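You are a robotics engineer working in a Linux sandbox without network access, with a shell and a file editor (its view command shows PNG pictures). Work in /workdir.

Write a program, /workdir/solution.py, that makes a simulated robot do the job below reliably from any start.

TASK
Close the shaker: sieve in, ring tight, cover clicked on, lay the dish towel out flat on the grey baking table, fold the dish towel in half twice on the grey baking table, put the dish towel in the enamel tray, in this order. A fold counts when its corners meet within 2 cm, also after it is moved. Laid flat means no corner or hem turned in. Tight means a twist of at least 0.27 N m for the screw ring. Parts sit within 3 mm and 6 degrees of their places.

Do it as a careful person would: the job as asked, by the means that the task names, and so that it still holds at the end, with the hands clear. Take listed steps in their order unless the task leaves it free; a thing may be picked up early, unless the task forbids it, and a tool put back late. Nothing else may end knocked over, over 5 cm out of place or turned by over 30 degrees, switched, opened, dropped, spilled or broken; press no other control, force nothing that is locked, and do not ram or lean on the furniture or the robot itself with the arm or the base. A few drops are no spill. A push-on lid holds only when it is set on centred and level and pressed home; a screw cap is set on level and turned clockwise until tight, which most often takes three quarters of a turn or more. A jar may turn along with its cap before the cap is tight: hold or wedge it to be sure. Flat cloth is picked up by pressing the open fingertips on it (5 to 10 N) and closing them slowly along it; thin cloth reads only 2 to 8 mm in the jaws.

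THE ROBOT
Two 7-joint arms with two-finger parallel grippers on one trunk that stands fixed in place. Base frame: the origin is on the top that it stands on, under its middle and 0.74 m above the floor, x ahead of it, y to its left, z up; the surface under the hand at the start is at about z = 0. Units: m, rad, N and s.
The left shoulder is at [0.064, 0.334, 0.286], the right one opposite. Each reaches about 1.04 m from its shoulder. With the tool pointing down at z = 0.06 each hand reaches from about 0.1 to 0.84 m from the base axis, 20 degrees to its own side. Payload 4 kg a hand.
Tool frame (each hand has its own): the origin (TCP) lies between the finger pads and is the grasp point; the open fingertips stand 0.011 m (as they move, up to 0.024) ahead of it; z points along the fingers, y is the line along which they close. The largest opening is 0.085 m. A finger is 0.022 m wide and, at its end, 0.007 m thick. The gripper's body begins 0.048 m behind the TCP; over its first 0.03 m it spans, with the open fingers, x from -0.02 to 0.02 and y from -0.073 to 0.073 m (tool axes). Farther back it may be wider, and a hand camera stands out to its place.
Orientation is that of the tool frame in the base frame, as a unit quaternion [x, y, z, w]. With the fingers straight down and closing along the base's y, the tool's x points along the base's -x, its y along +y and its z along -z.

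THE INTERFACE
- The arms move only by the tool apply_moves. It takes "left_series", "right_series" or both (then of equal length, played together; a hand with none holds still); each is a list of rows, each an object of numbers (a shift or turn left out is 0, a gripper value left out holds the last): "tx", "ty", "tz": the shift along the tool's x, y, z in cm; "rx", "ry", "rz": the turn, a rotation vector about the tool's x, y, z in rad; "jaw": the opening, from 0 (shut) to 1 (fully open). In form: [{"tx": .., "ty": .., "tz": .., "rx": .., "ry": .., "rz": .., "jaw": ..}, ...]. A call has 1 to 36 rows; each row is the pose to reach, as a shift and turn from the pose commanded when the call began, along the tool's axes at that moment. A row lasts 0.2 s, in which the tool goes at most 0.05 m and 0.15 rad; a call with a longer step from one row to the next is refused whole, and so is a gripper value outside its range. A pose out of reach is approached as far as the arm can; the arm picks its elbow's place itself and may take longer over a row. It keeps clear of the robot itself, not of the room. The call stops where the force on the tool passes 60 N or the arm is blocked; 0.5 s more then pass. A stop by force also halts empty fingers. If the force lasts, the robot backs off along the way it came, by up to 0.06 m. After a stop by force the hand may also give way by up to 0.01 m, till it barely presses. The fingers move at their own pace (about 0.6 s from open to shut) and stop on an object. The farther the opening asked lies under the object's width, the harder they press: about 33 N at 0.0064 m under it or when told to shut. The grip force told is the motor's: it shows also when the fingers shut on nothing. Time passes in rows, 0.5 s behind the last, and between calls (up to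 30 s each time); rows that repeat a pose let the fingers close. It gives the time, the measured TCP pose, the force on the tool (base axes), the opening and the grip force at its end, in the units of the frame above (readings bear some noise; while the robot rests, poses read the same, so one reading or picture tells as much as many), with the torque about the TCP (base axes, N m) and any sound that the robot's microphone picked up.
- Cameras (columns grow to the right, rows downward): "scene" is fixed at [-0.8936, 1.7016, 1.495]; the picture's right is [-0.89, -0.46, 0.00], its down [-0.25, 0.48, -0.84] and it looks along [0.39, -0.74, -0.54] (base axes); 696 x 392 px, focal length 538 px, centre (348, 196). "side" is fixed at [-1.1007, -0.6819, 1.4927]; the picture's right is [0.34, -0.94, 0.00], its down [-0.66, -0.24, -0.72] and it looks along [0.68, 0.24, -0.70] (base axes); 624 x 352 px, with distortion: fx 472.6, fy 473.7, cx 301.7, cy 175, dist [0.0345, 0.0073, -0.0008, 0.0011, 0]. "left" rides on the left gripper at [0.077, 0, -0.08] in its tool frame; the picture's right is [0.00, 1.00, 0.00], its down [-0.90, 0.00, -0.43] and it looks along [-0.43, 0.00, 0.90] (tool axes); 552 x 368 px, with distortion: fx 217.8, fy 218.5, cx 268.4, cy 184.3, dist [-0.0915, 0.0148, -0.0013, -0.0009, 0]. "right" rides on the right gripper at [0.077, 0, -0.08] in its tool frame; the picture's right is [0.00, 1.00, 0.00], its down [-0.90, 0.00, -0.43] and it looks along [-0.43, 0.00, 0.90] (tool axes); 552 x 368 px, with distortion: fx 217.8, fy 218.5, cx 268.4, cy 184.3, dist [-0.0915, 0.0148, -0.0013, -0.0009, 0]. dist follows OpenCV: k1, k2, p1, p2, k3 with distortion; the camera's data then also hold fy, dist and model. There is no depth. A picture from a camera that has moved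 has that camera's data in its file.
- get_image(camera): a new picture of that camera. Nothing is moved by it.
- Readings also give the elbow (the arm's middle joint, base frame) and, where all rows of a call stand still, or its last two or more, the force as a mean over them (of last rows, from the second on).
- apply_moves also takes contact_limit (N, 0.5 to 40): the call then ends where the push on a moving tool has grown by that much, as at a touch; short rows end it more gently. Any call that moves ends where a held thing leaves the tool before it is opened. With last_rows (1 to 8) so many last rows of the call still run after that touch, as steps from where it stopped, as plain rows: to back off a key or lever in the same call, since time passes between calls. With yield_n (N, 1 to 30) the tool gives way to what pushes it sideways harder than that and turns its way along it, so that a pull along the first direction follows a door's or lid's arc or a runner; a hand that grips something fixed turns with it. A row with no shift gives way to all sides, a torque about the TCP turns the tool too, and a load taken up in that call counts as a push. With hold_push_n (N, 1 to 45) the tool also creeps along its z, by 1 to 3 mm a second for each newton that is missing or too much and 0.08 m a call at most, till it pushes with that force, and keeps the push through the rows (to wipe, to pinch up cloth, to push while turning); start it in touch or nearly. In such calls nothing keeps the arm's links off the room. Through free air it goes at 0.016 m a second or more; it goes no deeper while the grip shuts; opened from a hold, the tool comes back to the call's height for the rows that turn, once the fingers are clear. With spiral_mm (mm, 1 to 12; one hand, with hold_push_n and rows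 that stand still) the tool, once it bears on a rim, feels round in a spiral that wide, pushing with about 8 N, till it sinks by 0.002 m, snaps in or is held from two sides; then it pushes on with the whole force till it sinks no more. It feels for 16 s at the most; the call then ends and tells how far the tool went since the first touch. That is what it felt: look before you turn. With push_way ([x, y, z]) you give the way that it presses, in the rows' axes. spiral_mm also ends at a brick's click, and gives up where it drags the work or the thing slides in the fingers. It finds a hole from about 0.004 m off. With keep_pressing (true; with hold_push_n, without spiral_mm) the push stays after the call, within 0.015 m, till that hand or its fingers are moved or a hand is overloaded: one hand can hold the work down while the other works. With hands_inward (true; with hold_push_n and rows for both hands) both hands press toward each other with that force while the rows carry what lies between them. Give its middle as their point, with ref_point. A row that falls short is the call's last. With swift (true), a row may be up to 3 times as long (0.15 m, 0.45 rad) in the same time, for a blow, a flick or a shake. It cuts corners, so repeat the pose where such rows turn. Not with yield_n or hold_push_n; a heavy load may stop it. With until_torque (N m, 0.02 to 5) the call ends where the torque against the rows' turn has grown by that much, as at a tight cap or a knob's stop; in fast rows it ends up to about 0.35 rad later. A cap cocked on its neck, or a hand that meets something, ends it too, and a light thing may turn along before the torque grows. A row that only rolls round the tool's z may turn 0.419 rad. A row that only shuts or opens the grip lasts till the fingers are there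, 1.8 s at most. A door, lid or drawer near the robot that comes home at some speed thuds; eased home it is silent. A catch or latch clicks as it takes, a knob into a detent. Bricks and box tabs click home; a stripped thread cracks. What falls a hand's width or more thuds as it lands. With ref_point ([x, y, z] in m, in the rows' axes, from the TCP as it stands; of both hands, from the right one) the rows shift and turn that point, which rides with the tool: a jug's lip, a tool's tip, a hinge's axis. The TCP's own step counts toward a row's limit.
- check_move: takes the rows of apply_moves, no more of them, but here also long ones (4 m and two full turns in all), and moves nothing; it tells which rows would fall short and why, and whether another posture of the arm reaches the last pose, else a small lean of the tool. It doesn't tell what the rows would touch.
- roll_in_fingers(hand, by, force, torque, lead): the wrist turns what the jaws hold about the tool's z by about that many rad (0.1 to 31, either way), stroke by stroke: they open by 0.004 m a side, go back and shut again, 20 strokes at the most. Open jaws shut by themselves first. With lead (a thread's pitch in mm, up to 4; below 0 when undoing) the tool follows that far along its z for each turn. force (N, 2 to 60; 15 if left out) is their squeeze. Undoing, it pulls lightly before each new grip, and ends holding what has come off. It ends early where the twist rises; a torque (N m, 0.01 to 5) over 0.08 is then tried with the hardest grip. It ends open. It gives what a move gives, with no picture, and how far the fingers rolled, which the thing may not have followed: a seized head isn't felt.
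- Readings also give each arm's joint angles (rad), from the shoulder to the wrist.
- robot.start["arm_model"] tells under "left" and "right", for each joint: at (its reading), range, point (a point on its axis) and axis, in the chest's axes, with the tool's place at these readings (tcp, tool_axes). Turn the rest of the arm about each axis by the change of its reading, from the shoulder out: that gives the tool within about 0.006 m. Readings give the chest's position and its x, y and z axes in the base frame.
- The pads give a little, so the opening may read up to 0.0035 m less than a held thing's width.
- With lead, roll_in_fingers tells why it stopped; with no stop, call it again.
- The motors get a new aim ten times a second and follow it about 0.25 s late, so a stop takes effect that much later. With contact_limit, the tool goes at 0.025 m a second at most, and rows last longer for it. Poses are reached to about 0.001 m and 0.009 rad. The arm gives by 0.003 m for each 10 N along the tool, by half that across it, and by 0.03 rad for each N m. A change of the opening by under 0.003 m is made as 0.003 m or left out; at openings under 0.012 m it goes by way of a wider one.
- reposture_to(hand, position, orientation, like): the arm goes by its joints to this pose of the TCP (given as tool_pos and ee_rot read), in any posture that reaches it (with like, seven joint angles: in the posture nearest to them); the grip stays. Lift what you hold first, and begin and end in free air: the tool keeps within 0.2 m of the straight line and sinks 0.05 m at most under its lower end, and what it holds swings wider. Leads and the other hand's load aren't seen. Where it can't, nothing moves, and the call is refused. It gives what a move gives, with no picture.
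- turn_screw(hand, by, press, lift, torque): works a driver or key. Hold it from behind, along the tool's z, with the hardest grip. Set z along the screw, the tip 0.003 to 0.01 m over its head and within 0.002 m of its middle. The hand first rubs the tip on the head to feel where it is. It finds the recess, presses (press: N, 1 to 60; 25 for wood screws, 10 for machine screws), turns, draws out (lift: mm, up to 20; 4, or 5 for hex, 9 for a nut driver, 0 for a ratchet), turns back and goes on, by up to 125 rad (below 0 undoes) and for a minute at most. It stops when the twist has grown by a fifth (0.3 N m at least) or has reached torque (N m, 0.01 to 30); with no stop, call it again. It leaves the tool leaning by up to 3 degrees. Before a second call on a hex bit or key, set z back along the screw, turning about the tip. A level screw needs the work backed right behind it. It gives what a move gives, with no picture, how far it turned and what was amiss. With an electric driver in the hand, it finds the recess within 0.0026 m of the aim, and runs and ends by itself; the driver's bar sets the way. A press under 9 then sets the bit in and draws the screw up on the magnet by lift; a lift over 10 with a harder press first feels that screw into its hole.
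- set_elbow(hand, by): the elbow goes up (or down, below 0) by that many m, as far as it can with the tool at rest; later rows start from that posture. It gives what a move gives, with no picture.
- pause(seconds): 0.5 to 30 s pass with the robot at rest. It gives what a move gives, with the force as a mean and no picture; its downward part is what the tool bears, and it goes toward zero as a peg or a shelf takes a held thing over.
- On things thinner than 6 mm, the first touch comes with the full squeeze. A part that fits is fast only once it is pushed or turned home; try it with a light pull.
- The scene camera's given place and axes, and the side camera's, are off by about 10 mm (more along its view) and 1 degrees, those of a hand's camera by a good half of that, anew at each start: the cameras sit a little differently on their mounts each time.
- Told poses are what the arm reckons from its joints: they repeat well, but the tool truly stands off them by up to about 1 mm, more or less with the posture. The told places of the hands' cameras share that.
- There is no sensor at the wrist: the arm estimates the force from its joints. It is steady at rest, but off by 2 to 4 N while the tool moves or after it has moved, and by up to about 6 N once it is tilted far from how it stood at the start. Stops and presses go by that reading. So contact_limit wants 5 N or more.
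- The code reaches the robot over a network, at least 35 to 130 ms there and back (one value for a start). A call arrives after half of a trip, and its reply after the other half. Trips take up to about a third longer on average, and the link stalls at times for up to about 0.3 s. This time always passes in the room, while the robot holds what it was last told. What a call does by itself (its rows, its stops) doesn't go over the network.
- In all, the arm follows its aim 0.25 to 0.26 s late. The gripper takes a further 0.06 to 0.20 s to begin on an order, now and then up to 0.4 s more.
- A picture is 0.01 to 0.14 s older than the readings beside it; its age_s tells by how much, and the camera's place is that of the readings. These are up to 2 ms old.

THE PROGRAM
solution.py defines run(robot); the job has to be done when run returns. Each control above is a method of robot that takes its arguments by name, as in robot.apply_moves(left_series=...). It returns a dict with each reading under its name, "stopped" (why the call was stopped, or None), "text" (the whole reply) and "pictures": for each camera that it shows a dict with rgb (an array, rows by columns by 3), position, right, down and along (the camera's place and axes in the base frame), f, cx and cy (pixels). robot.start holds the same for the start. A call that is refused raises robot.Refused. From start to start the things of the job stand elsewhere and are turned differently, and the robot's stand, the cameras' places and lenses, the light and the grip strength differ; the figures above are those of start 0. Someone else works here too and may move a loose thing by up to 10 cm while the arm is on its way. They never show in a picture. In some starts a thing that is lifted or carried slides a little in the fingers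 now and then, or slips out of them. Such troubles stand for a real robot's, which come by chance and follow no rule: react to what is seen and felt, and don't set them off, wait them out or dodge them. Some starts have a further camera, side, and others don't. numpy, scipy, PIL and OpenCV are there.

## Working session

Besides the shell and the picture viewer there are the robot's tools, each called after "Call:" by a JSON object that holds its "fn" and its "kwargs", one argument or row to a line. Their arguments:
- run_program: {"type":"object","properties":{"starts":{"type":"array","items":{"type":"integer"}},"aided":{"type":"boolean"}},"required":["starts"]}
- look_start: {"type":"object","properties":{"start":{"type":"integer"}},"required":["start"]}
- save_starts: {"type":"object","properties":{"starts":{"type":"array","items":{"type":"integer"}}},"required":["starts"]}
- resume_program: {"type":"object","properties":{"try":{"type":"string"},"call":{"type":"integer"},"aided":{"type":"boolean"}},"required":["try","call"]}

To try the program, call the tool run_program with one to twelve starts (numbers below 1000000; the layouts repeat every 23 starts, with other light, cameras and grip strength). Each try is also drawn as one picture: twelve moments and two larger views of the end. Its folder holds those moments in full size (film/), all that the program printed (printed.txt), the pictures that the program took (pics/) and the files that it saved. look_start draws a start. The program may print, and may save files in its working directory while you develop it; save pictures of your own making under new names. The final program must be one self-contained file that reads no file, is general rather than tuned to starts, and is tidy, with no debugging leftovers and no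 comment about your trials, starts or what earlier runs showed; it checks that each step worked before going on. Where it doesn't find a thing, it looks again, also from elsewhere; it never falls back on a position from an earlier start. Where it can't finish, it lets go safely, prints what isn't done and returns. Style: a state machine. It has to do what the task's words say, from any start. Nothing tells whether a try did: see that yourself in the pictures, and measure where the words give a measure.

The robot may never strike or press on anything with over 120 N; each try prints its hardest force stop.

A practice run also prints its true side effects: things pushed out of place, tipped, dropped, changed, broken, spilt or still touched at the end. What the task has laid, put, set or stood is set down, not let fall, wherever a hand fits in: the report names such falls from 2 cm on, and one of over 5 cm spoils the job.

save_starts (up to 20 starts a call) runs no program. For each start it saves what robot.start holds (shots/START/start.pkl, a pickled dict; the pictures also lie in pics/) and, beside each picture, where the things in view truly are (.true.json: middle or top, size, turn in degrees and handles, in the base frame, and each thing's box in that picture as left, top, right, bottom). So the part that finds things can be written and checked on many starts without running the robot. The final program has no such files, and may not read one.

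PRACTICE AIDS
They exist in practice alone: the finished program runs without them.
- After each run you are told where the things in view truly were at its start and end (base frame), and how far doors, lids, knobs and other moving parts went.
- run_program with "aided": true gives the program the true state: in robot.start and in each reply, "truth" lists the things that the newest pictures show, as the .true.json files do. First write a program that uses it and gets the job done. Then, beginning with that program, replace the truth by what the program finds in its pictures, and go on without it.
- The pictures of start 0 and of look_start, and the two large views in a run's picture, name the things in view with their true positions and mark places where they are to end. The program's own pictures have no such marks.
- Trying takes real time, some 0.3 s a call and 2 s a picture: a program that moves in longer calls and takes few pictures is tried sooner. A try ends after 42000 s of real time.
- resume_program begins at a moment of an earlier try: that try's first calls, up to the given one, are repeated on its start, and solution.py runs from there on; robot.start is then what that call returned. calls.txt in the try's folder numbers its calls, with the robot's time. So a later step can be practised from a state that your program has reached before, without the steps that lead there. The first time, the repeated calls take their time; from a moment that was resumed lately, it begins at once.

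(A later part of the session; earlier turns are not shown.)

View /workdir/v/m.png

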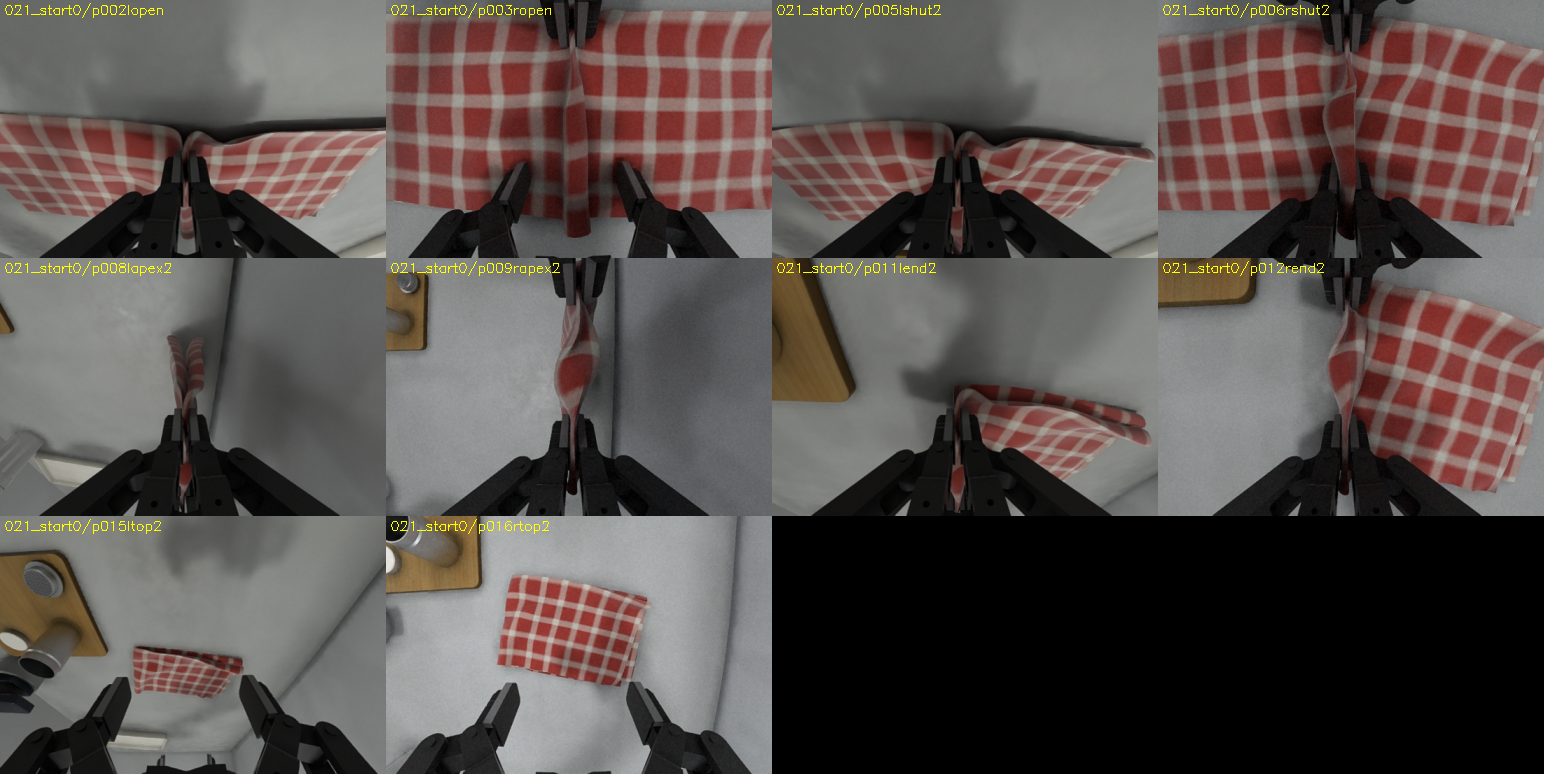

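```bash
cd /workdir; ls; ls runs; cat dev/lib2.py
```

```text
dev
pics
runs
shots
solution.py
start0
v
003_start0
004_start0
005_start0
005_start10
005_start2
005_start7
006_start0
006_start2
007_start0
007_start2
008_start0
009_start0
010_start0
011_start0
012_start0
013_start0
014_start0
015_start0
016_start0
017_start0
018_start0
019_start0
020_start0
021_start0
import math, time, pickle, os
import numpy as np, cv2
from scipy.spatial.transform import Rotation as Rot
from scipy.optimize import least_squares
PI=math.pi
DOWN = np.diag([-1.0, 1.0, -1.0])
def rz(a): return Rot.from_rotvec([0,0,a]).as_matrix()
def ry(a): return Rot.from_rotvec([0,a,0]).as_matrix()
def rx(a): return Rot.from_rotvec([a,0,0]).as_matrix()
def down(yaw=0.0, pitch=0.0): return rz(yaw) @ DOWN @ ry(pitch)
def unit(v): v=np.array(v,float); return v/np.linalg.norm(v)
CAM_T=np.array([0.077,0,-0.08]); CAM_PITCH=0.4455
SH={'left':np.array([0.06,0.33]),'right':np.array([0.06,-0.33])}
SG={'left':1,'right':-1}; OTHER={'left':'right','right':'left'}
def inward(h,pitch=PI/2,turn=0):
    "fingers toward the other arm, camera beneath; turn>0 points them toward +x"
    return down(PI+SG[h]*(PI/2+turn),-pitch)
def clearance(p,R):
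    pts=[(p-R[:,2]*0.31,0.055),(p-R[:,2]*0.2,0.05),(p-R[:,2]*0.1,0.045),(p+R@[0.077,0,-0.08],0.025),(p+R@[0.06,0,-0.17],0.04),(p+R@[0,0.045,-0.06],0.015),(p+R@[0,-0.045,-0.06],0.015)]
    return min(min(np.hypot(max(0,0.405-c[0]),max(0,0.745-c[2])),0.73-c[0],c[2],c[1]+0.925)-r for c,r in pts)
def natyaw(h,p,yaw,bias=0):
    az=math.atan2(p[1]-SH[h][1],p[0]-SH[h][0])+PI+bias
    return az+((yaw-az+PI/2)%PI-PI/2)
class Kin:
    def __init__(s, start, h):
        m=start['arm_model'][h]; c=np.array(start['chest position'])
        s.at=np.array(m['at']); s.rng=np.array(m['range']); s.pt=np.array(m['point'])+c
        s.ax=np.array(m['axis']); s.ax/=np.linalg.norm(s.ax,axis=1)[:,None]
        s.tcp=np.array(m['tcp'])+c; s.R=Rot.from_matrix(np.array(m['tool_axes']).T).as_matrix()
    def fk(s,q):
        R=np.eye(3); t=np.zeros(3); pts=[]
        Rs=Rot.from_rotvec(s.ax*(np.array(q)-s.at)[:,None]).as_matrix()
        for i in range(7):
            pts.append(R@s.pt[i]+t)
            t=t+R@(s.pt[i]-Rs[i]@s.pt[i]); R=R@Rs[i]
        return R@s.tcp+t, R@s.R, np.array(pts)
    def ik(s,p,R,seeds=3):
        best=None; rng=np.random.default_rng(0)
        az=math.atan2(p[1]-s.pt[0][1],p[0]-s.pt[0][0])
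        for k in range(seeds):
            q0=np.array([az*s.ax[0][2],0.5,0,1.6,0,1.0,[0,2,-2][k%3]])
            lo,hi=s.rng[:,0]+0.05,s.rng[:,1]-0.05; lo[5]=0.05
            q0=np.clip(q0,lo+.01,hi-.01)
            def f(q):
                a,A,_=s.fk(q)
                return np.r_[(a-p)*10,Rot.from_matrix(A.T@R).as_rotvec()*3,q*[0,0.002,0.02,0,0.004,0,0.002]]
            r=least_squares(f,q0,bounds=(lo,hi))
            if best is None or r.cost<best.cost: best=r
        return best.x,np.linalg.norm(best.fun[:6])/10
def tip_ahead(w): return 0.011+0.013*(1-(w/0.085)**2)
def A(p=None,R=None,jaw=None): return (None if p is None else np.array(p,float),R,jaw)
class Bot:
    def __init__(s, robot):
        s.r = robot; s.last = robot.start; s.n=0
        st=robot.start if 'arm_model' in robot.start else pickle.load(open('/workdir/shots/0/start.pkl','rb'))
        s.kin={h:Kin(st,h) for h in('left','right')}
        s.truth=robot.start.get('truth'); s.f=open('log.txt','a',buffering=1)
    def say(s,*a): print(*a,file=s.f)
    def thing(s,name): return next((t for t in s.truth if t['name']==name),None)
    def corners(s): return np.array(s.thing('dish towel')['own_corners'])
    def pose(s, h): return np.array(s.last[h+'_tool_pos']), Rot.from_quat(s.last[h+'_ee_rot']).as_matrix()
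    def take(s, res):
        s.n+=1
        if 'left_tool_pos' in res: s.last = res
        if res.get('truth'): s.truth=res['truth']
        return res
    def log(s,tag,res,hs,t):
        s.say(s.n,tag,'t=%.1f(%d)'%(res['time'],time.time()-t),*['%s %s F%s w%.4f g%.0f'%(h[0],np.round(s.pose(h)[0],3).tolist(), res[h+'_force'], res[h+'_gripper_width'],res[h+'_gripper_force']) for h in hs])
        for l in res['text'].split('\n'):
            if not l.startswith(('time:','left_','right_','chest','left joints','right joints','stops so')): s.say('    |',l)
    def raw(s,**k):
        t=time.time(); res=s.take(s.r.apply_moves(**k)); s.log('raw',res,[h for h in('left','right') if h+'_series' in k],t); return res
    def go(s,*keys,step=0.046,turn=0.135,soft=0,**opts):
        hs=sorted({h for k in keys for h in k if h in SG})
        cur={h:s.pose(h) for h in hs}; rows={h:[] for h in hs}
        for ki,k in enumerate(keys):
            seg={}; n=k.get('rows',1)
            for h in hs:
                p,R=cur[h]; q,Q,j=k.get(h,(None,None,None))
                q=p if q is None else q; Q=R if Q is None else Q
                rv=Rot.from_matrix(R.T@Q).as_rotvec(); seg[h]=(p,R,q,rv,j); cur[h]=(q,Q)
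                n=max(n,math.ceil(max(np.linalg.norm(q-p)/k.get('step',step),np.linalg.norm(rv)/turn)))
            w=[1.0]*n
            if not soft and n>=3 and ki==len(keys)-1: w=w[:-1]+[0.7,0.3]
            if not soft and n>=3 and ki==0: w=[0.3,0.7]+w[1:]
            for u in np.cumsum(w)/sum(w):
                for h in hs:
                    p,R,q,rv,j=seg[h]; rows[h].append((p+(q-p)*u,R@Rot.from_rotvec(rv*u).as_matrix(),j))
        for h in hs if soft else []:
            p0,R0=s.pose(h); L=[(p0,R0,rows[h][0][2])]*(soft-1)+rows[h]+[rows[h][-1]]*(soft-1)
            rows[h]=[(np.mean([x[0] for x in L[i:i+soft]],0),Rot.from_matrix([x[1] for x in L[i:i+soft]]).mean().as_matrix(),L[i][2]) for i in range(len(L)-soft+1)]
        for h in hs:
            for p,R,j in rows[h]:
                if clearance(p,R)<0.01: raise RuntimeError('clearance %s %s %.3f'%(h,p,clearance(p,R)))
        n=len(rows[hs[0]]); size=math.ceil(n/math.ceil(n/36))
        for k in range(0,n,size):
            args={}
            for h in hs:
                p0,R0=s.pose(h); out=[]
                for p,R,j in rows[h][k:k+size]:
                    d=dict(zip(('tx','ty','tz','rx','ry','rz'),map(float,np.r_[R0.T@(p-p0)*100,Rot.from_matrix(R0.T@R).as_rotvec()])))
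                    if j is not None: d['jaw']=float(j)
                    out.append(d)
                args[h+'_series']=out
            t=time.time(); res=s.take(s.r.apply_moves(**args,**opts)); s.log('go',res,hs,t)
            if res['stopped'] and 'contact_limit' not in opts or 'out of reach' in res['text']:
                s.say(res['left_joint angles'],res['right_joint angles']); s.pic('scene','err'); raise RuntimeError('stopped')
        return res
    def jump(s,h,p,R):
        q,e=s.kin[h].ik(np.array(p,float),R); t=time.time()
        res=s.take(s.r.reposture_to(hand=h,position=[float(v) for v in p],orientation=Rot.from_matrix(R).as_quat().tolist(),like=q.tolist()))
        s.log('jump',res,[h],t); s.say('    q',np.round(q,2),round(e,4),res[h+'_joint angles'])
        return res
    def pic(s, cam, name=''):
        res=s.take(s.r.get_image(camera=cam)); name='p%03d%s%s'%(s.n,cam[0],name)
        d=dict(res['pictures'][cam])
        d['last']={k:v for k,v in s.last.items() if k not in('pictures',)}; d['truth']=res.get('truth')
        pickle.dump(d,open(name+'.pkl','wb')); cv2.imwrite(name+'.png',d['rgb'][:,:,::-1])
        tw=s.thing('dish towel') if s.truth else None
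        s.say(s.n,'pic',name,tw and {k:v for k,v in tw.items() if k not in('name','box','corners','centre')})
        return d
    def pinch(b,w=0.04,push=7,n=2,bias=0,via=True,**spots):
        S={h:(np.array(v[0])[:2],down(natyaw(h,v[0],v[1],bias*SG[h]))) for h,v in spots.items()}
        b.go({h:A([*xy,0.09],R,w/0.085) for h,(xy,R) in S.items()},{h:A([*xy,tip_ahead(w)+0.005],R) for h,(xy,R) in S.items()})
        b.raw(**{h+'_series':[{}]*2+[{'jaw':w/0.085*(1-i/n)} for i in range(1,n+1)] for h in S},hold_push_n=push)
    def fold(b,spots,d,D,w=0.04,inset=0.006,tilt=0.6,apex=0.12,reach=0.026,tag='',pics=True,bias=0.8):
        "spots: hem points; d: way of the fold; D: hem to hem"
        d=np.array([d[0],d[1],0.]); Z=np.array([0,0,1.]); ax=np.cross(Z,d)
        P={h:np.array([v[0],v[1],0.]) for h,v in spots.items()}
        R={h:down(natyaw(h,P[h]+d*D/2,math.atan2(d[1],d[0])+PI/2,SG[h]*bias)) for h in P}
        T=lambda a:Rot.from_rotvec(ax*a).as_matrix()
        def snap(n):
            if pics:
                for h in P: b.pic(h,tag+n)
        b.go({h:A(P[h]+d*inset+Z*0.08,R[h],w/0.085) for h in P},{h:A(P[h]+d*inset+Z*(tip_ahead(w)+0.004)) for h in P})
        b.raw(**{h+'_series':[{}]*2+[{'jaw':0.2},{'jaw':0}] for h in P},hold_push_n=7); snap('shut')
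        def tip(h,s,z,a): return A(P[h]+d*s+Z*z-T(a)@R[h][:,2]*0.024,T(a)@R[h],0)
        b.go({h:tip(h,inset+0.03,0.04,0) for h in P},{h:tip(h,D/2,apex,tilt/2) for h in P}); snap('apex')
        b.go({h:tip(h,D-reach-0.04,0.05,tilt) for h in P},{h:tip(h,D-reach,0.014,tilt) for h in P}); snap('end')
        b.go({h:A(jaw=0.25) for h in P},{h:A() for h in P}); snap('open')
        b.go({h:A(b.pose(h)[0]+d*0.03+Z*0.015) for h in P},{h:A(b.pose(h)[0]+d*0.04+Z*0.08) for h in P}); snap('free')
    def snap(b,n,hs=('left','right')):
        for h in hs: b.pic(h,n)
    def gaps(b,tag):
        c=b.corners(); b.say('GAPS',tag,{f'{i}{j}':np.round((c[i]-c[j])[:2]*1000).astype(int).tolist() for i,j in((0,1),(3,2),(0,3),(1,2),(0,2),(1,3))})
    def grip2(b,G,R,w,push=9,z=0.003,via=None):
        "G: where the lowest corner of each pad is to touch"
        Z=np.array([0,0,1.]); P={}
        for h in G:
            x=R[h][:,0]; low=-np.sign(x[2])*x*0.011*min(1,abs(x[2])/0.1)
            P[h]=G[h]+Z*z-R[h][:,2]*tip_ahead(w)-low
        b.go(*([via] if via else []),{h:A(P[h]+Z*0.05,R[h],w/0.085) for h in G},{h:A(P[h]) for h in G})
        js=list(np.arange(w/0.085-0.12,0.1,-0.12))+[0]
        b.raw(**{h+'_series':[{}]*3+[{'jaw':float(j)} for j in js] for h in G},hold_push_n=push)
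        S={h:b.pose(h) for h in G}; mid=sum(p for p,_ in S.values())/2
        return lambda x,y,z,a=0,k=1:{h:A(np.array([x,y,z])+rz(a)@(S[h][0]-mid)*k,rz(a)@S[h][1],0) for h in G},mid
```

```bash
cd /workdir; cat dev/geo.py dev/top.py dev/mont.py; for r in 019_start0 021_start0; do echo == $r; awk '/^def run/,0' runs/$r/solution.py; done
```

```text
import numpy as np, cv2, pickle
def KD(p):
    K=np.array([[p['f'],0,p['cx']],[0,p.get('fy',p['f']),p['cy']],[0,0,1.]]); D=np.array(p.get('dist',np.zeros(5)),float)
    return K,D
def axes(p): return np.column_stack([p['right'],p['down'],p['along']])
def ray(p,uv):
    K,D=KD(p); n=cv2.undistortPoints(np.array(uv,float).reshape(-1,1,2),K,D).reshape(-1,2)
    d=np.c_[n,np.ones(len(n))]@axes(p).T
    return d/np.linalg.norm(d,axis=1)[:,None]
def proj(p,X):
    K,D=KD(p); c=(np.array(X,float).reshape(-1,3)-p['position'])@axes(p)
    return cv2.projectPoints(c,np.zeros(3),np.zeros(3),K,D)[0].reshape(-1,2)
def tri(obs):
    A=np.zeros((3,3));b=np.zeros(3)
    for p,uv in obs:
        d=ray(p,uv)[0]; M=np.eye(3)-np.outer(d,d); A+=M; b+=M@p['position']
    return np.linalg.solve(A,b)
def onz(p,uv,z):
    d=ray(p,uv); return p['position']+d*((z-p['position'][2])/d[:,2])[:,None]
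import sys,pickle,numpy as np,cv2
sys.path.insert(0,'/workdir/dev')
from geo import *
def topview(p,x0,x1,y0,y1,z=0.002,res=0.001):
    xs=np.arange(x1,x0,-res); ys=np.arange(y1,y0,-res)
    X,Y=np.meshgrid(xs,ys,indexing='ij'); P=np.c_[X.ravel(),Y.ravel(),np.full(X.size,z)]
    c=(P-p['position'])@axes(p); n=c[:,:2]/np.maximum(c[:,2:],1e-3); K,D=KD(p); r2=(n**2).sum(1,keepdims=True)
    d=n*(1+D[0]*r2+D[1]*r2**2); uv=(d*[K[0,0],K[1,1]]+K[:2,2]); uv[r2[:,0]>4]=-1
    m=uv.reshape(*X.shape,2).astype(np.float32)
    return cv2.remap(p['rgb'],m[...,0],m[...,1],cv2.INTER_LINEAR)
if __name__=='__main__':
    x0,x1,y0,y1=map(float,sys.argv[1].split(',')); res=float(sys.argv[2]); out=[]
    for f in sys.argv[3:]:
        p=pickle.load(open(f,'rb')); im=topview(p,x0,x1,y0,y1,res=res)[:,:,::-1].copy()
        px=lambda x,y:(int(round((y1-y)/res)),int(round((x1-x)/res)))
        for x in np.arange(np.ceil(x0*20)/20,x1,0.05): cv2.putText(im,'%.2f'%x,(0,px(x,0)[1]+4),0,0.4,(0,255,255),1); cv2.line(im,(35,px(x,0)[1]),(50,px(x,0)[1]),(0,255,255))
        for y in np.arange(np.ceil(y0*20)/20,y1,0.05): cv2.putText(im,'%.2f'%y,(px(0,y)[0]-15,10),0,0.4,(0,255,255),1); cv2.line(im,(px(0,y)[0],14),(px(0,y)[0],26),(0,255,255))
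        for t in p.get('truth') or []:
            for i,c in enumerate(t.get('own_corners',[])): cv2.circle(im,px(*c[:2]),2,(0,255,0),-1); cv2.putText(im,str(i),px(*c[:2]),0,0.5,(255,0,0),1)
        out.append(im)
    cv2.imwrite('/workdir/v/m.png',np.hstack(out))
import sys,cv2,numpy as np,os
def mont(files,out,cols=2,scale=1.0,crop=None):
    ims=[]
    for f in files:
        im=cv2.imread(f) if isinstance(f,str) else f
        if crop: im=im[crop[1]:crop[3],crop[0]:crop[2]]
        im=cv2.resize(im,None,fx=scale,fy=scale,interpolation=cv2.INTER_CUBIC if scale>1 else cv2.INTER_AREA)
        if isinstance(f,str): cv2.putText(im,os.path.basename(os.path.dirname(f))[-12:]+'/'+os.path.basename(f)[:-4],(4,14),0,0.45,(0,255,255),1)
        ims.append(im)
    H=max(i.shape[0] for i in ims);W=max(i.shape[1] for i in ims)
    rows=(len(ims)+cols-1)//cols
    o=np.zeros((H*rows,W*cols,3),np.uint8)
    for k,i in enumerate(ims):
        o[(k//cols)*H:(k//cols)*H+i.shape[0],(k%cols)*W:(k%cols)*W+i.shape[1]]=i
    cv2.imwrite(out,o)
if __name__=='__main__':
    mont(sys.argv[4:],sys.argv[1],int(sys.argv[2]),float(sys.argv[3]))
== 019_start0
def run(robot):
    b=Bot(robot); b.pic('scene'); c=b.corners(); c[:,2]=0; Z=np.array([0,0,1.])
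    c[3]=c[0]+c[2]-c[1]
    l,r=(c[1]+c[2])/2,(c[0]+c[3])/2; u=unit(l-r); a=math.atan2(u[1],u[0]); v=np.cross(u,Z)
    R={'left':down(a+PI,-0.2),'right':down(a,-0.2)}
    at,m=b.grip2({'left':l-u*0.010-v*0.002,'right':r+u*0.010-v*0.002},R,0.045,7); b.snap('shut1')
    t=PI/2-a; k=0.995
    b.go(at(m[0],m[1],0.205,0,k),at(0.30,0,0.205,t,k),soft=4); b.snap('apex1')
    b.go(*[at(x,0,z,t,k) for x,z in((0.375,0.165),(0.44,0.12),(0.52,0.06),(0.555,0.036))],soft=3); b.snap('end1')
    b.go({h:A(jaw=0.35) for h in SG},{h:A() for h in SG})
    b.go({h:A(b.pose(h)[0]+[0.015,0,0.05]) for h in SG},{h:A([0.5,SG[h]*0.2,0.15],inward(h,0),1) for h in SG}); b.snap('top1'); b.gaps('fold1')
    c=b.corners(); c[:,2]=0
    l,r=c[1],c[0]; v=unit(l-r); u=np.cross(v,Z); a=math.atan2(u[1],u[0]); hem=(l+r)/2-v*0.004
    inner=max((c[0]+c[1])@u/2,c[2]@u)-hem@u
    R={'left':down(a+PI,-0.15),'right':down(a+PI,0.4)}
    at,m=b.grip2({'left':hem+u*0.148,'right':hem+u*(inner+0.012)},R,0.065,9,z=0.006,via={'left':A([0.54,0.12,0.13],R['left']),'right':A([0.41,-0.12,0.13],R['right'])}); b.snap('shut2')
    t=PI/2-a; k=1
    b.go(at(m[0],m[1],0.275),at(0.645,0,0.275,t),soft=4); b.snap('apex2')
    b.go(*[at(x,0,z,t) for x,z in((0.57,0.23),(0.50,0.18),(0.41,0.095),(0.36,0.055),(0.335,0.038))],soft=3); b.snap('end2')
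    b.go({h:A(jaw=0.35) for h in SG},{h:A() for h in SG})
    b.go({h:A(b.pose(h)[0]+[-0.012,0,0.05]) for h in SG},{'left':A([0.42,0.2,0.18],inward('left',0.3),1),'right':A([0.42,-0.06,0.18],down(1.5*PI,0.3),1)}); b.snap('top2'); b.gaps('fold2')
== 021_start0
def run(robot):
    b=Bot(robot); Z=np.array([0,0,1.])
    S={h:b.pose(h) for h in SG}; p,R=S['right']; w=0.07
    b.go({'right':A(p+Z*0.008)},{'right':A(jaw=w/0.085),'left':A(S['left'][0]+Z*0.02,jaw=0),'rows':2},{'right':A(p+R[:,2]*(0.024-tip_ahead(w))+Z*0.002)}); b.snap('open')
    b.raw(right_series=[{}]*2+[{'jaw':j} for j in (0.7,0.58,0.46,0.34,0.22,0.1,0)],hold_push_n=8); b.snap('shut2')
    S={h:b.pose(h) for h in SG}; m=sum(p for p,_ in S.values())/2; u=S['left'][0]-S['right'][0]; a=math.atan2(u[1],u[0])
    at=lambda x,y,z,a=0,k=1:{h:A(np.array([x,y,z])+rz(a)@(S[h][0]-m)*[1,1,k],rz(a)@S[h][1],0) for h in SG}
    t=PI/2-a
    b.go(at(m[0],m[1],0.27),at(0.645,0,0.27,t),soft=4); b.snap('apex2')
    b.go(*[at(x,0,z,t) for x,z in((0.57,0.225),(0.50,0.175),(0.41,0.09),(0.37,0.06))],at(0.345,0,0.04,t,0.2),soft=3); b.snap('end2')
    b.go({h:A(jaw=0.35) for h in SG},{h:A() for h in SG})
    b.go({h:A(b.pose(h)[0]+[-0.03,0,0.05]) for h in SG},{'left':A([0.42,0.2,0.18],inward('left',0.3),1),'right':A([0.42,-0.06,0.18],down(1.5*PI,0.3),1)}); b.snap('top2'); b.gaps('fold2')
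```

```bash
cd /workdir; ls runs/003_start0 runs/004_start0 shots/0/pics; python3 -c "
import json
for t in json.load(open('shots/0/pics/000_scene.true.json')): print(t)
"; python3 dev/mont.py v/m.png 2 1.5 runs/003_start0/a[3-6]*.png
```

```text
runs/003_start0:
a0.pkl
a0.png
a1.pkl
a1.png
a2.pkl
a2.png
a3.pkl
a3.png
a4.pkl
a4.png
a5.pkl
a5.png
a6.pkl
a6.png
a7.pkl
a7.png
calls.txt
film
film.png
pics
printed.txt
solution.py

runs/004_start0:
a0.pkl
a0.png
a1.pkl
a1.png
a2.pkl
a2.png
a3.pkl
a3.png
a4.pkl
a4.png
a5.pkl
a5.png
a6.pkl
a6.png
a7.pkl
a7.png
a8.pkl
a8.png
calls.txt
film
film.png
pics
printed.txt
solution.py

shots/0/pics:
000_left.json
000_left.png
000_left.true.json
000_right.json
000_right.png
000_right.true.json
000_scene.json
000_scene.png
000_scene.true.json
000_side.json
000_side.png
000_side.true.json
time_s
things
```

View /workdir/start0/pics/000_scene.png

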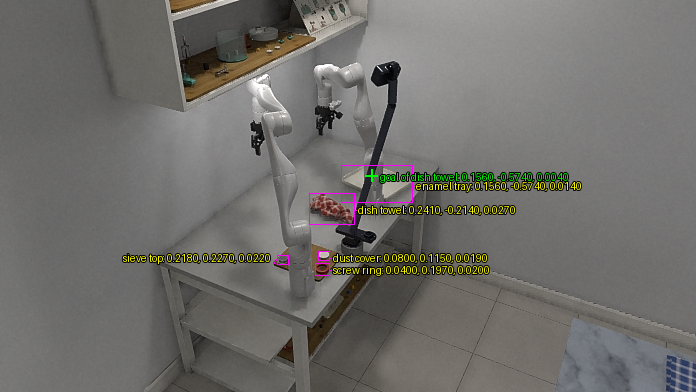

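View /workdir/v/m.png

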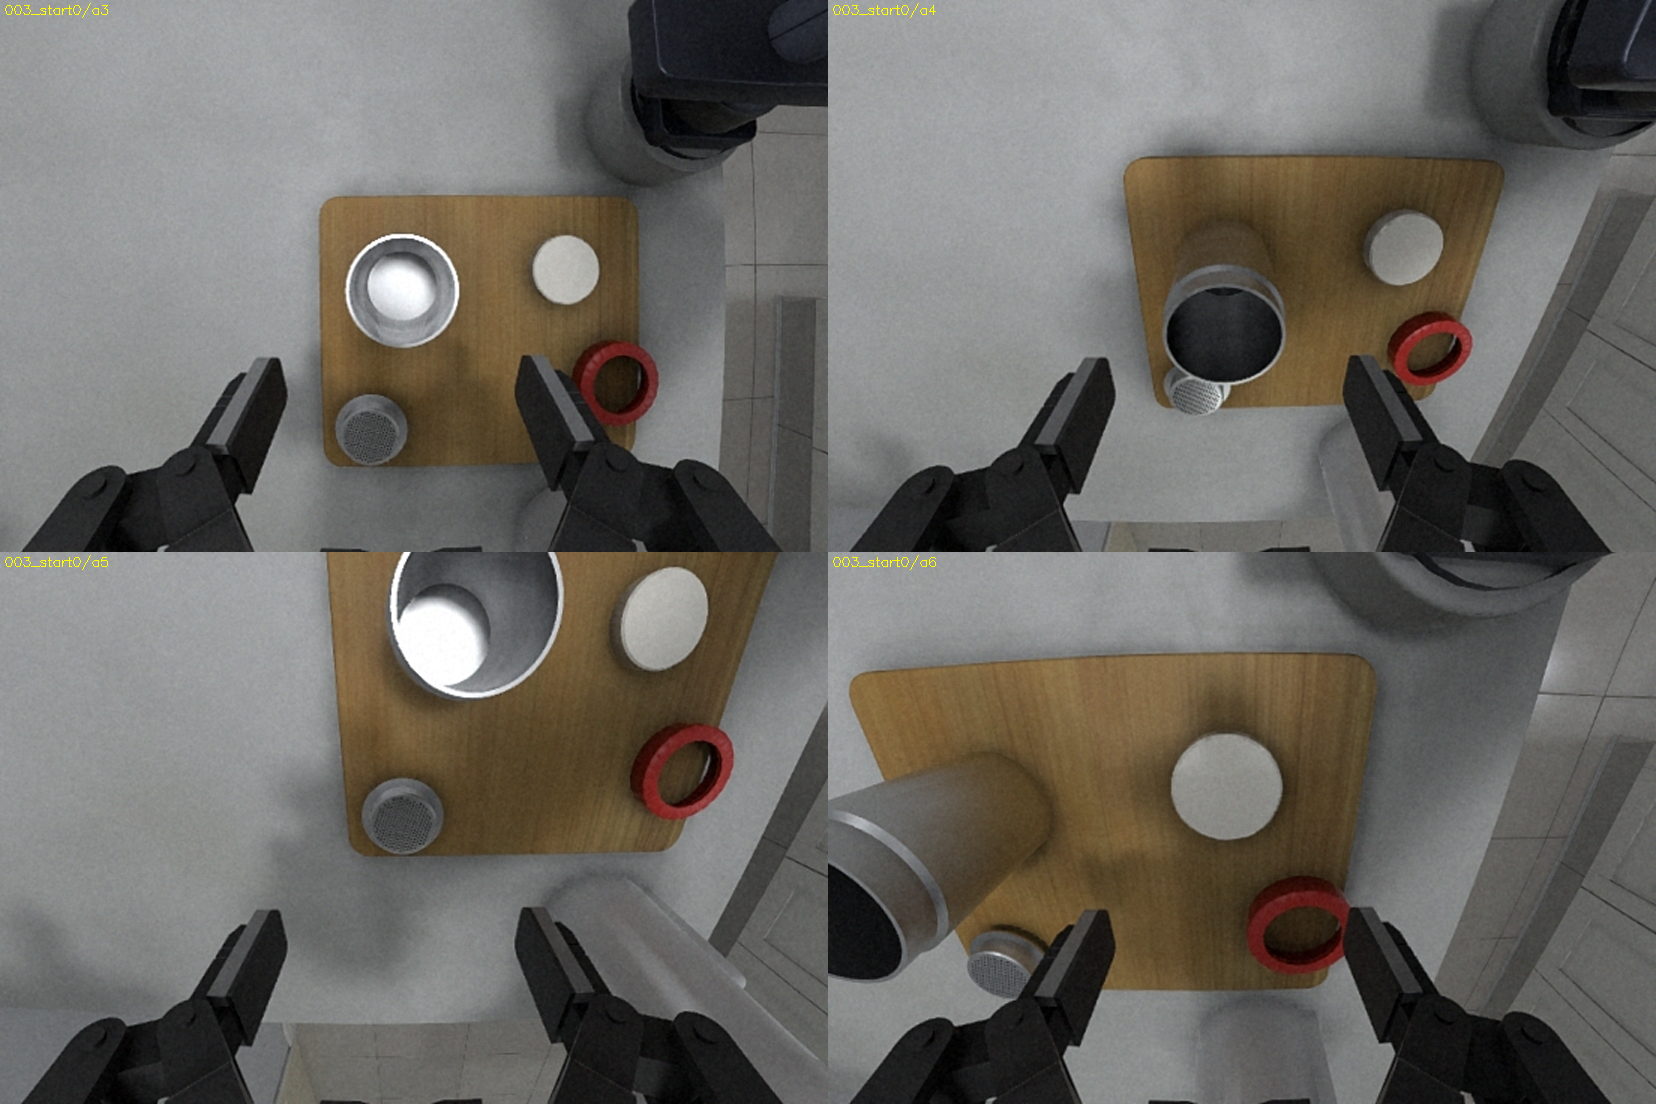

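```bash
cd /workdir; python3 - <<'E'
import json,glob,pickle,numpy as np
d=json.load(open('shots/0/pics/000_scene.true.json'))
for t in d['things']: print(t)
for s in range(23):
    T={}
    for f in glob.glob(f'shots/{s}/pics/*.true.json'):
        for t in json.load(open(f))['things']: T[t['name']]=t
    print(s,end=' ')
    for n,t in sorted(T.items()):
        if 'towel' in n or 'tray' in n: continue
        print(n[:6],t.get('centre') or t.get('middle'),{k:v for k,v in t.items() if k in('tilt','tipped','tilt_deg','up')},t.get('size',[0,0,0])[2],end=' | ')
    print()
E
awk '/^def run/,0' runs/003_start0/solution.py; cat runs/003_start0/printed.txt | cut -c1-250 | head -60
```

```text
{'name': 'sieve top', 'centre': [0.218, 0.227, 0.022], 'size': [0.052, 0.052, 0.019], 'yaw': -108.0, 'tilt': 0, 'foot_top_z': [0.012, 0.031], 'box': [277, 255, 288, 264]}
{'name': 'screw ring', 'centre': [0.04, 0.197, 0.02], 'size': [0.061, 0.061, 0.015], 'yaw': 28.0, 'tilt': 0, 'foot_top_z': [0.012, 0.027], 'box': [315, 263, 329, 275]}
{'name': 'dust cover', 'centre': [0.08, 0.115, 0.019], 'size': [0.049, 0.049, 0.013], 'yaw': -90.0, 'tilt': 0, 'foot_top_z': [0.012, 0.025], 'box': [318, 251, 329, 260]}
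{'name': 'dish towel', 'centre': [0.241, -0.214, 0.027], 'corners': [[0.115, -0.237, 0.003], [0.339, -0.291, 0.001], [0.323, -0.165, 0.029], [0.103, -0.17, 0.003]], 'top_z': 0.088, 'own_corners': [[0.339, -0.291, 0.001], [0.203, -0.223, 0.001], [0.115, -0.237, 0.003], [0.339, -0.244, 0.043]], 'lies_open': 0.16, 'box': [309, 193, 354, 224]}
{'name': 'grey baking table', 'top': [0.33, -0.23, 0.0], 'size': [1.39, 0.8], 'yaw': 90.0}
{'name': 'towel tray', 'top': [0.156, -0.574, 0.004], 'size': [0.244, 0.304], 'yaw': -103.0}
{'name': 'enamel tray', 'centre': [0.156, -0.574, 0.014], 'size': [0.25, 0.31, 0.028], 'yaw': -103.0, 'tilt': 0, 'foot_top_z': [0.0, 0.028], 'box': [341, 165, 412, 202]}
0 dust c [0.08, 0.115, 0.019] {'tilt': 0} 0.013 | def run(robot):
    print(os.getcwd(), os.listdir('.'), os.cpu_count())
    print([a for a in dir(robot) if not a.startswith('_')])
    b=Bot(robot)
    res=b.go(left=[([0.45,0.3,0.35],down(0))])
    print(res['text']); print({k:type(v) for k,v in res.items()})
    res=b.go(right=[([0.33,-0.2,0.3],down(0,0.0))])
    res=b.pic('right','a0'); print(res['text']); print({k:type(v) for k,v in res.items()})
    res=b.go(right=[([0.28,-0.2,0.22],down(0,0.44))])
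    b.pic('right','a1')
    res=b.go(right=[([0.3,0.0,0.25],down(1.0,0.44)),([0.15,0.15,0.22],down(1.57,0.44))])
    print(res['text'])
    b.pic('right','a2')
    res=b.go(right=[([0.195,0.16,0.14],down(1.57,0.44))])
    b.pic('right','a3')
    res=b.go(right=[([0.195,0.125,0.13],down(1.57,0.0))])
    b.pic('right','a4')
    res=b.go(right=[([0.218,0.227,0.13],down(1.57,0.0))])
    b.pic('right','a5')
    res=b.go(right=[([0.08,0.15,0.13],down(1.57,0.0)),([0.08,0.15,0.08],down(1.57,0.0))])
    b.pic('right','a6')
    print(res['text'])
    b.pic('side','a7')
/workdir/runs/003_start0 ['.link', 'solution.py', 'printed.txt', 'pics'] 2
['Refused', 'start']
move ['left'] t=2.5 real 5.2 stopped None [] [([0.4493, 0.3, 0.3502], [-0.6, 0.7, 0.1], 0.0851)]
time: 2.5
left_tool_pos: [0.4493, 0.3, 0.3502]
left_ee_rot: [0.0, 1.0, -0.001, 0.001]
left_force: [-0.6, 0.7, 0.1]
left_moment: [-0.03, 0.0, -0.07]
left_gripper_width: 0.0851
left_gripper_force: 0.1
left_joint angles: [0.044, 0.188, -0.035, 1.508, 0.005, 1.443, 3.063]
left_elbow: [0.1389, 0.3321, 0.699]
right_tool_pos: [0.4091, -0.476, 0.3026]
right_ee_rot: [-0.001, 1.0, 0.0, 0.0]
right_force: [0.1, -0.1, -0.2]
right_moment: [0.04, 0.08, 0.04]
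right_gripper_width: 0.0851
right_gripper_force: 0.0
right_joint angles: [0.401, 0.251, 1.018, 1.695, -0.22, 1.318, -2.482]
right_elbow: [0.164, -0.295, 0.692]
left joints allow a turn about the tool's z of: [0.0, -6.283]
chest position: [0.0002, -0.0002, 0.2858]
chest axes: [[1.0, 0.0, 0.0], [0.0, 1.0, 0.0], [0.0, 0.0, 1.0]]
{'stopped': <class 'NoneType'>, 'text': <class 'str'>, 'time': <class 'float'>, 'left_tool_pos': <class 'list'>, 'left_ee_rot': <class 'list'>, 'left_force': <class 'list'>, 'left_moment': <class 'list'>, 'left_gripper_width': <class 'float'>, 'left_
move ['right'] t=6.3 real 8.3 stopped None [] [([0.3304, -0.2003, 0.3], [-0.9, 0.6, 0.2], 0.0851)]
pic a0 real 1.5
taken
{'stopped': <class 'NoneType'>, 'text': <class 'str'>, 'taken': <class 'str'>, 'truth': <class 'list'>, 'pictures': <class 'dict'>}
move ['right'] t=8.5 real 3.4 stopped None [] [([0.2796, -0.1993, 0.2201], [-0.2, -0.1, -0.2], 0.0851)]
pic a1 real 0.7
move ['right'] t=11.7 real 6.4 stopped None [] [([0.1702, 0.1286, 0.2237], [0.3, -0.1, 0.6], 0.0851)]
time: 11.7
left_tool_pos: [0.4497, 0.2998, 0.3504]
left_ee_rot: [0.0, 1.0, 0.0, 0.001]
left_force: [-1.0, 0.8, -0.2]
left_moment: [-0.14, -0.07, -0.06]
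left_gripper_width: 0.0851
left_gripper_force: 0.0
left_joint angles: [0.047, 0.188, -0.033, 1.506, 0.005, 1.445, 3.06]
left_elbow: [0.1389, 0.3321, 0.699]
right_tool_pos: [0.1702, 0.1286, 0.2237]
right_ee_rot: [-0.663, 0.717, -0.148, -0.159]
right_force: [0.3, -0.1, 0.6]
right_moment: [0.14, 0.07, -0.07]
right_gripper_width: 0.0851
right_gripper_force: 0.0
right_joint angles: [1.82, 0.988, 1.185, 1.068, -0.618, 1.913, -2.477]
right_elbow: [-0.0179, 0.0157, 0.5121]
right hand out of reach, approached as far as the arm can: row 13 (row 13: the arm would meet the robot's body; short by 0.031 m and 0.087 rad)
right joints allow a turn about the tool's z of: [0.0, -6.283]
chest position: [0.0002, -0.0002, 0.2858]
chest axes: [[1.0, 0.0001, 0.0], [-0.0001, 1.0, 0.0], [0.0, 0.0, 1.0]]
pic a2 real 1.0
move ['right'] t=13.1 real 3.0 stopped None [] [([0.1961, 0.1591, 0.1398], [-0.1, 0.2, 1.4], 0.0851)]
pic a3 real 0.7
move ['right'] t=14.9 real 3.7 stopped None [] [([0.1938, 0.1248, 0.1307], [-0.9, -0.3, 0.9], 0.0851)]
pic a4 real 0.8
move ['right'] t=16.3 real 2.9 stopped None [] [([0.2196, 0.2267, 0.1299], [-0.7, 2.2, 1.2], 0.0851)]
pic a5 real 0.8
move ['right'] t=18.1 real 4.2 stopped None [] [([0.0795, 0.1513, 0.0799], [-0.1, 0.0, 0.8], 0.0851)]Traceback (most recent call last):
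  File "<stdin>", line 11, in <module>
IndexError: list index out of range
```

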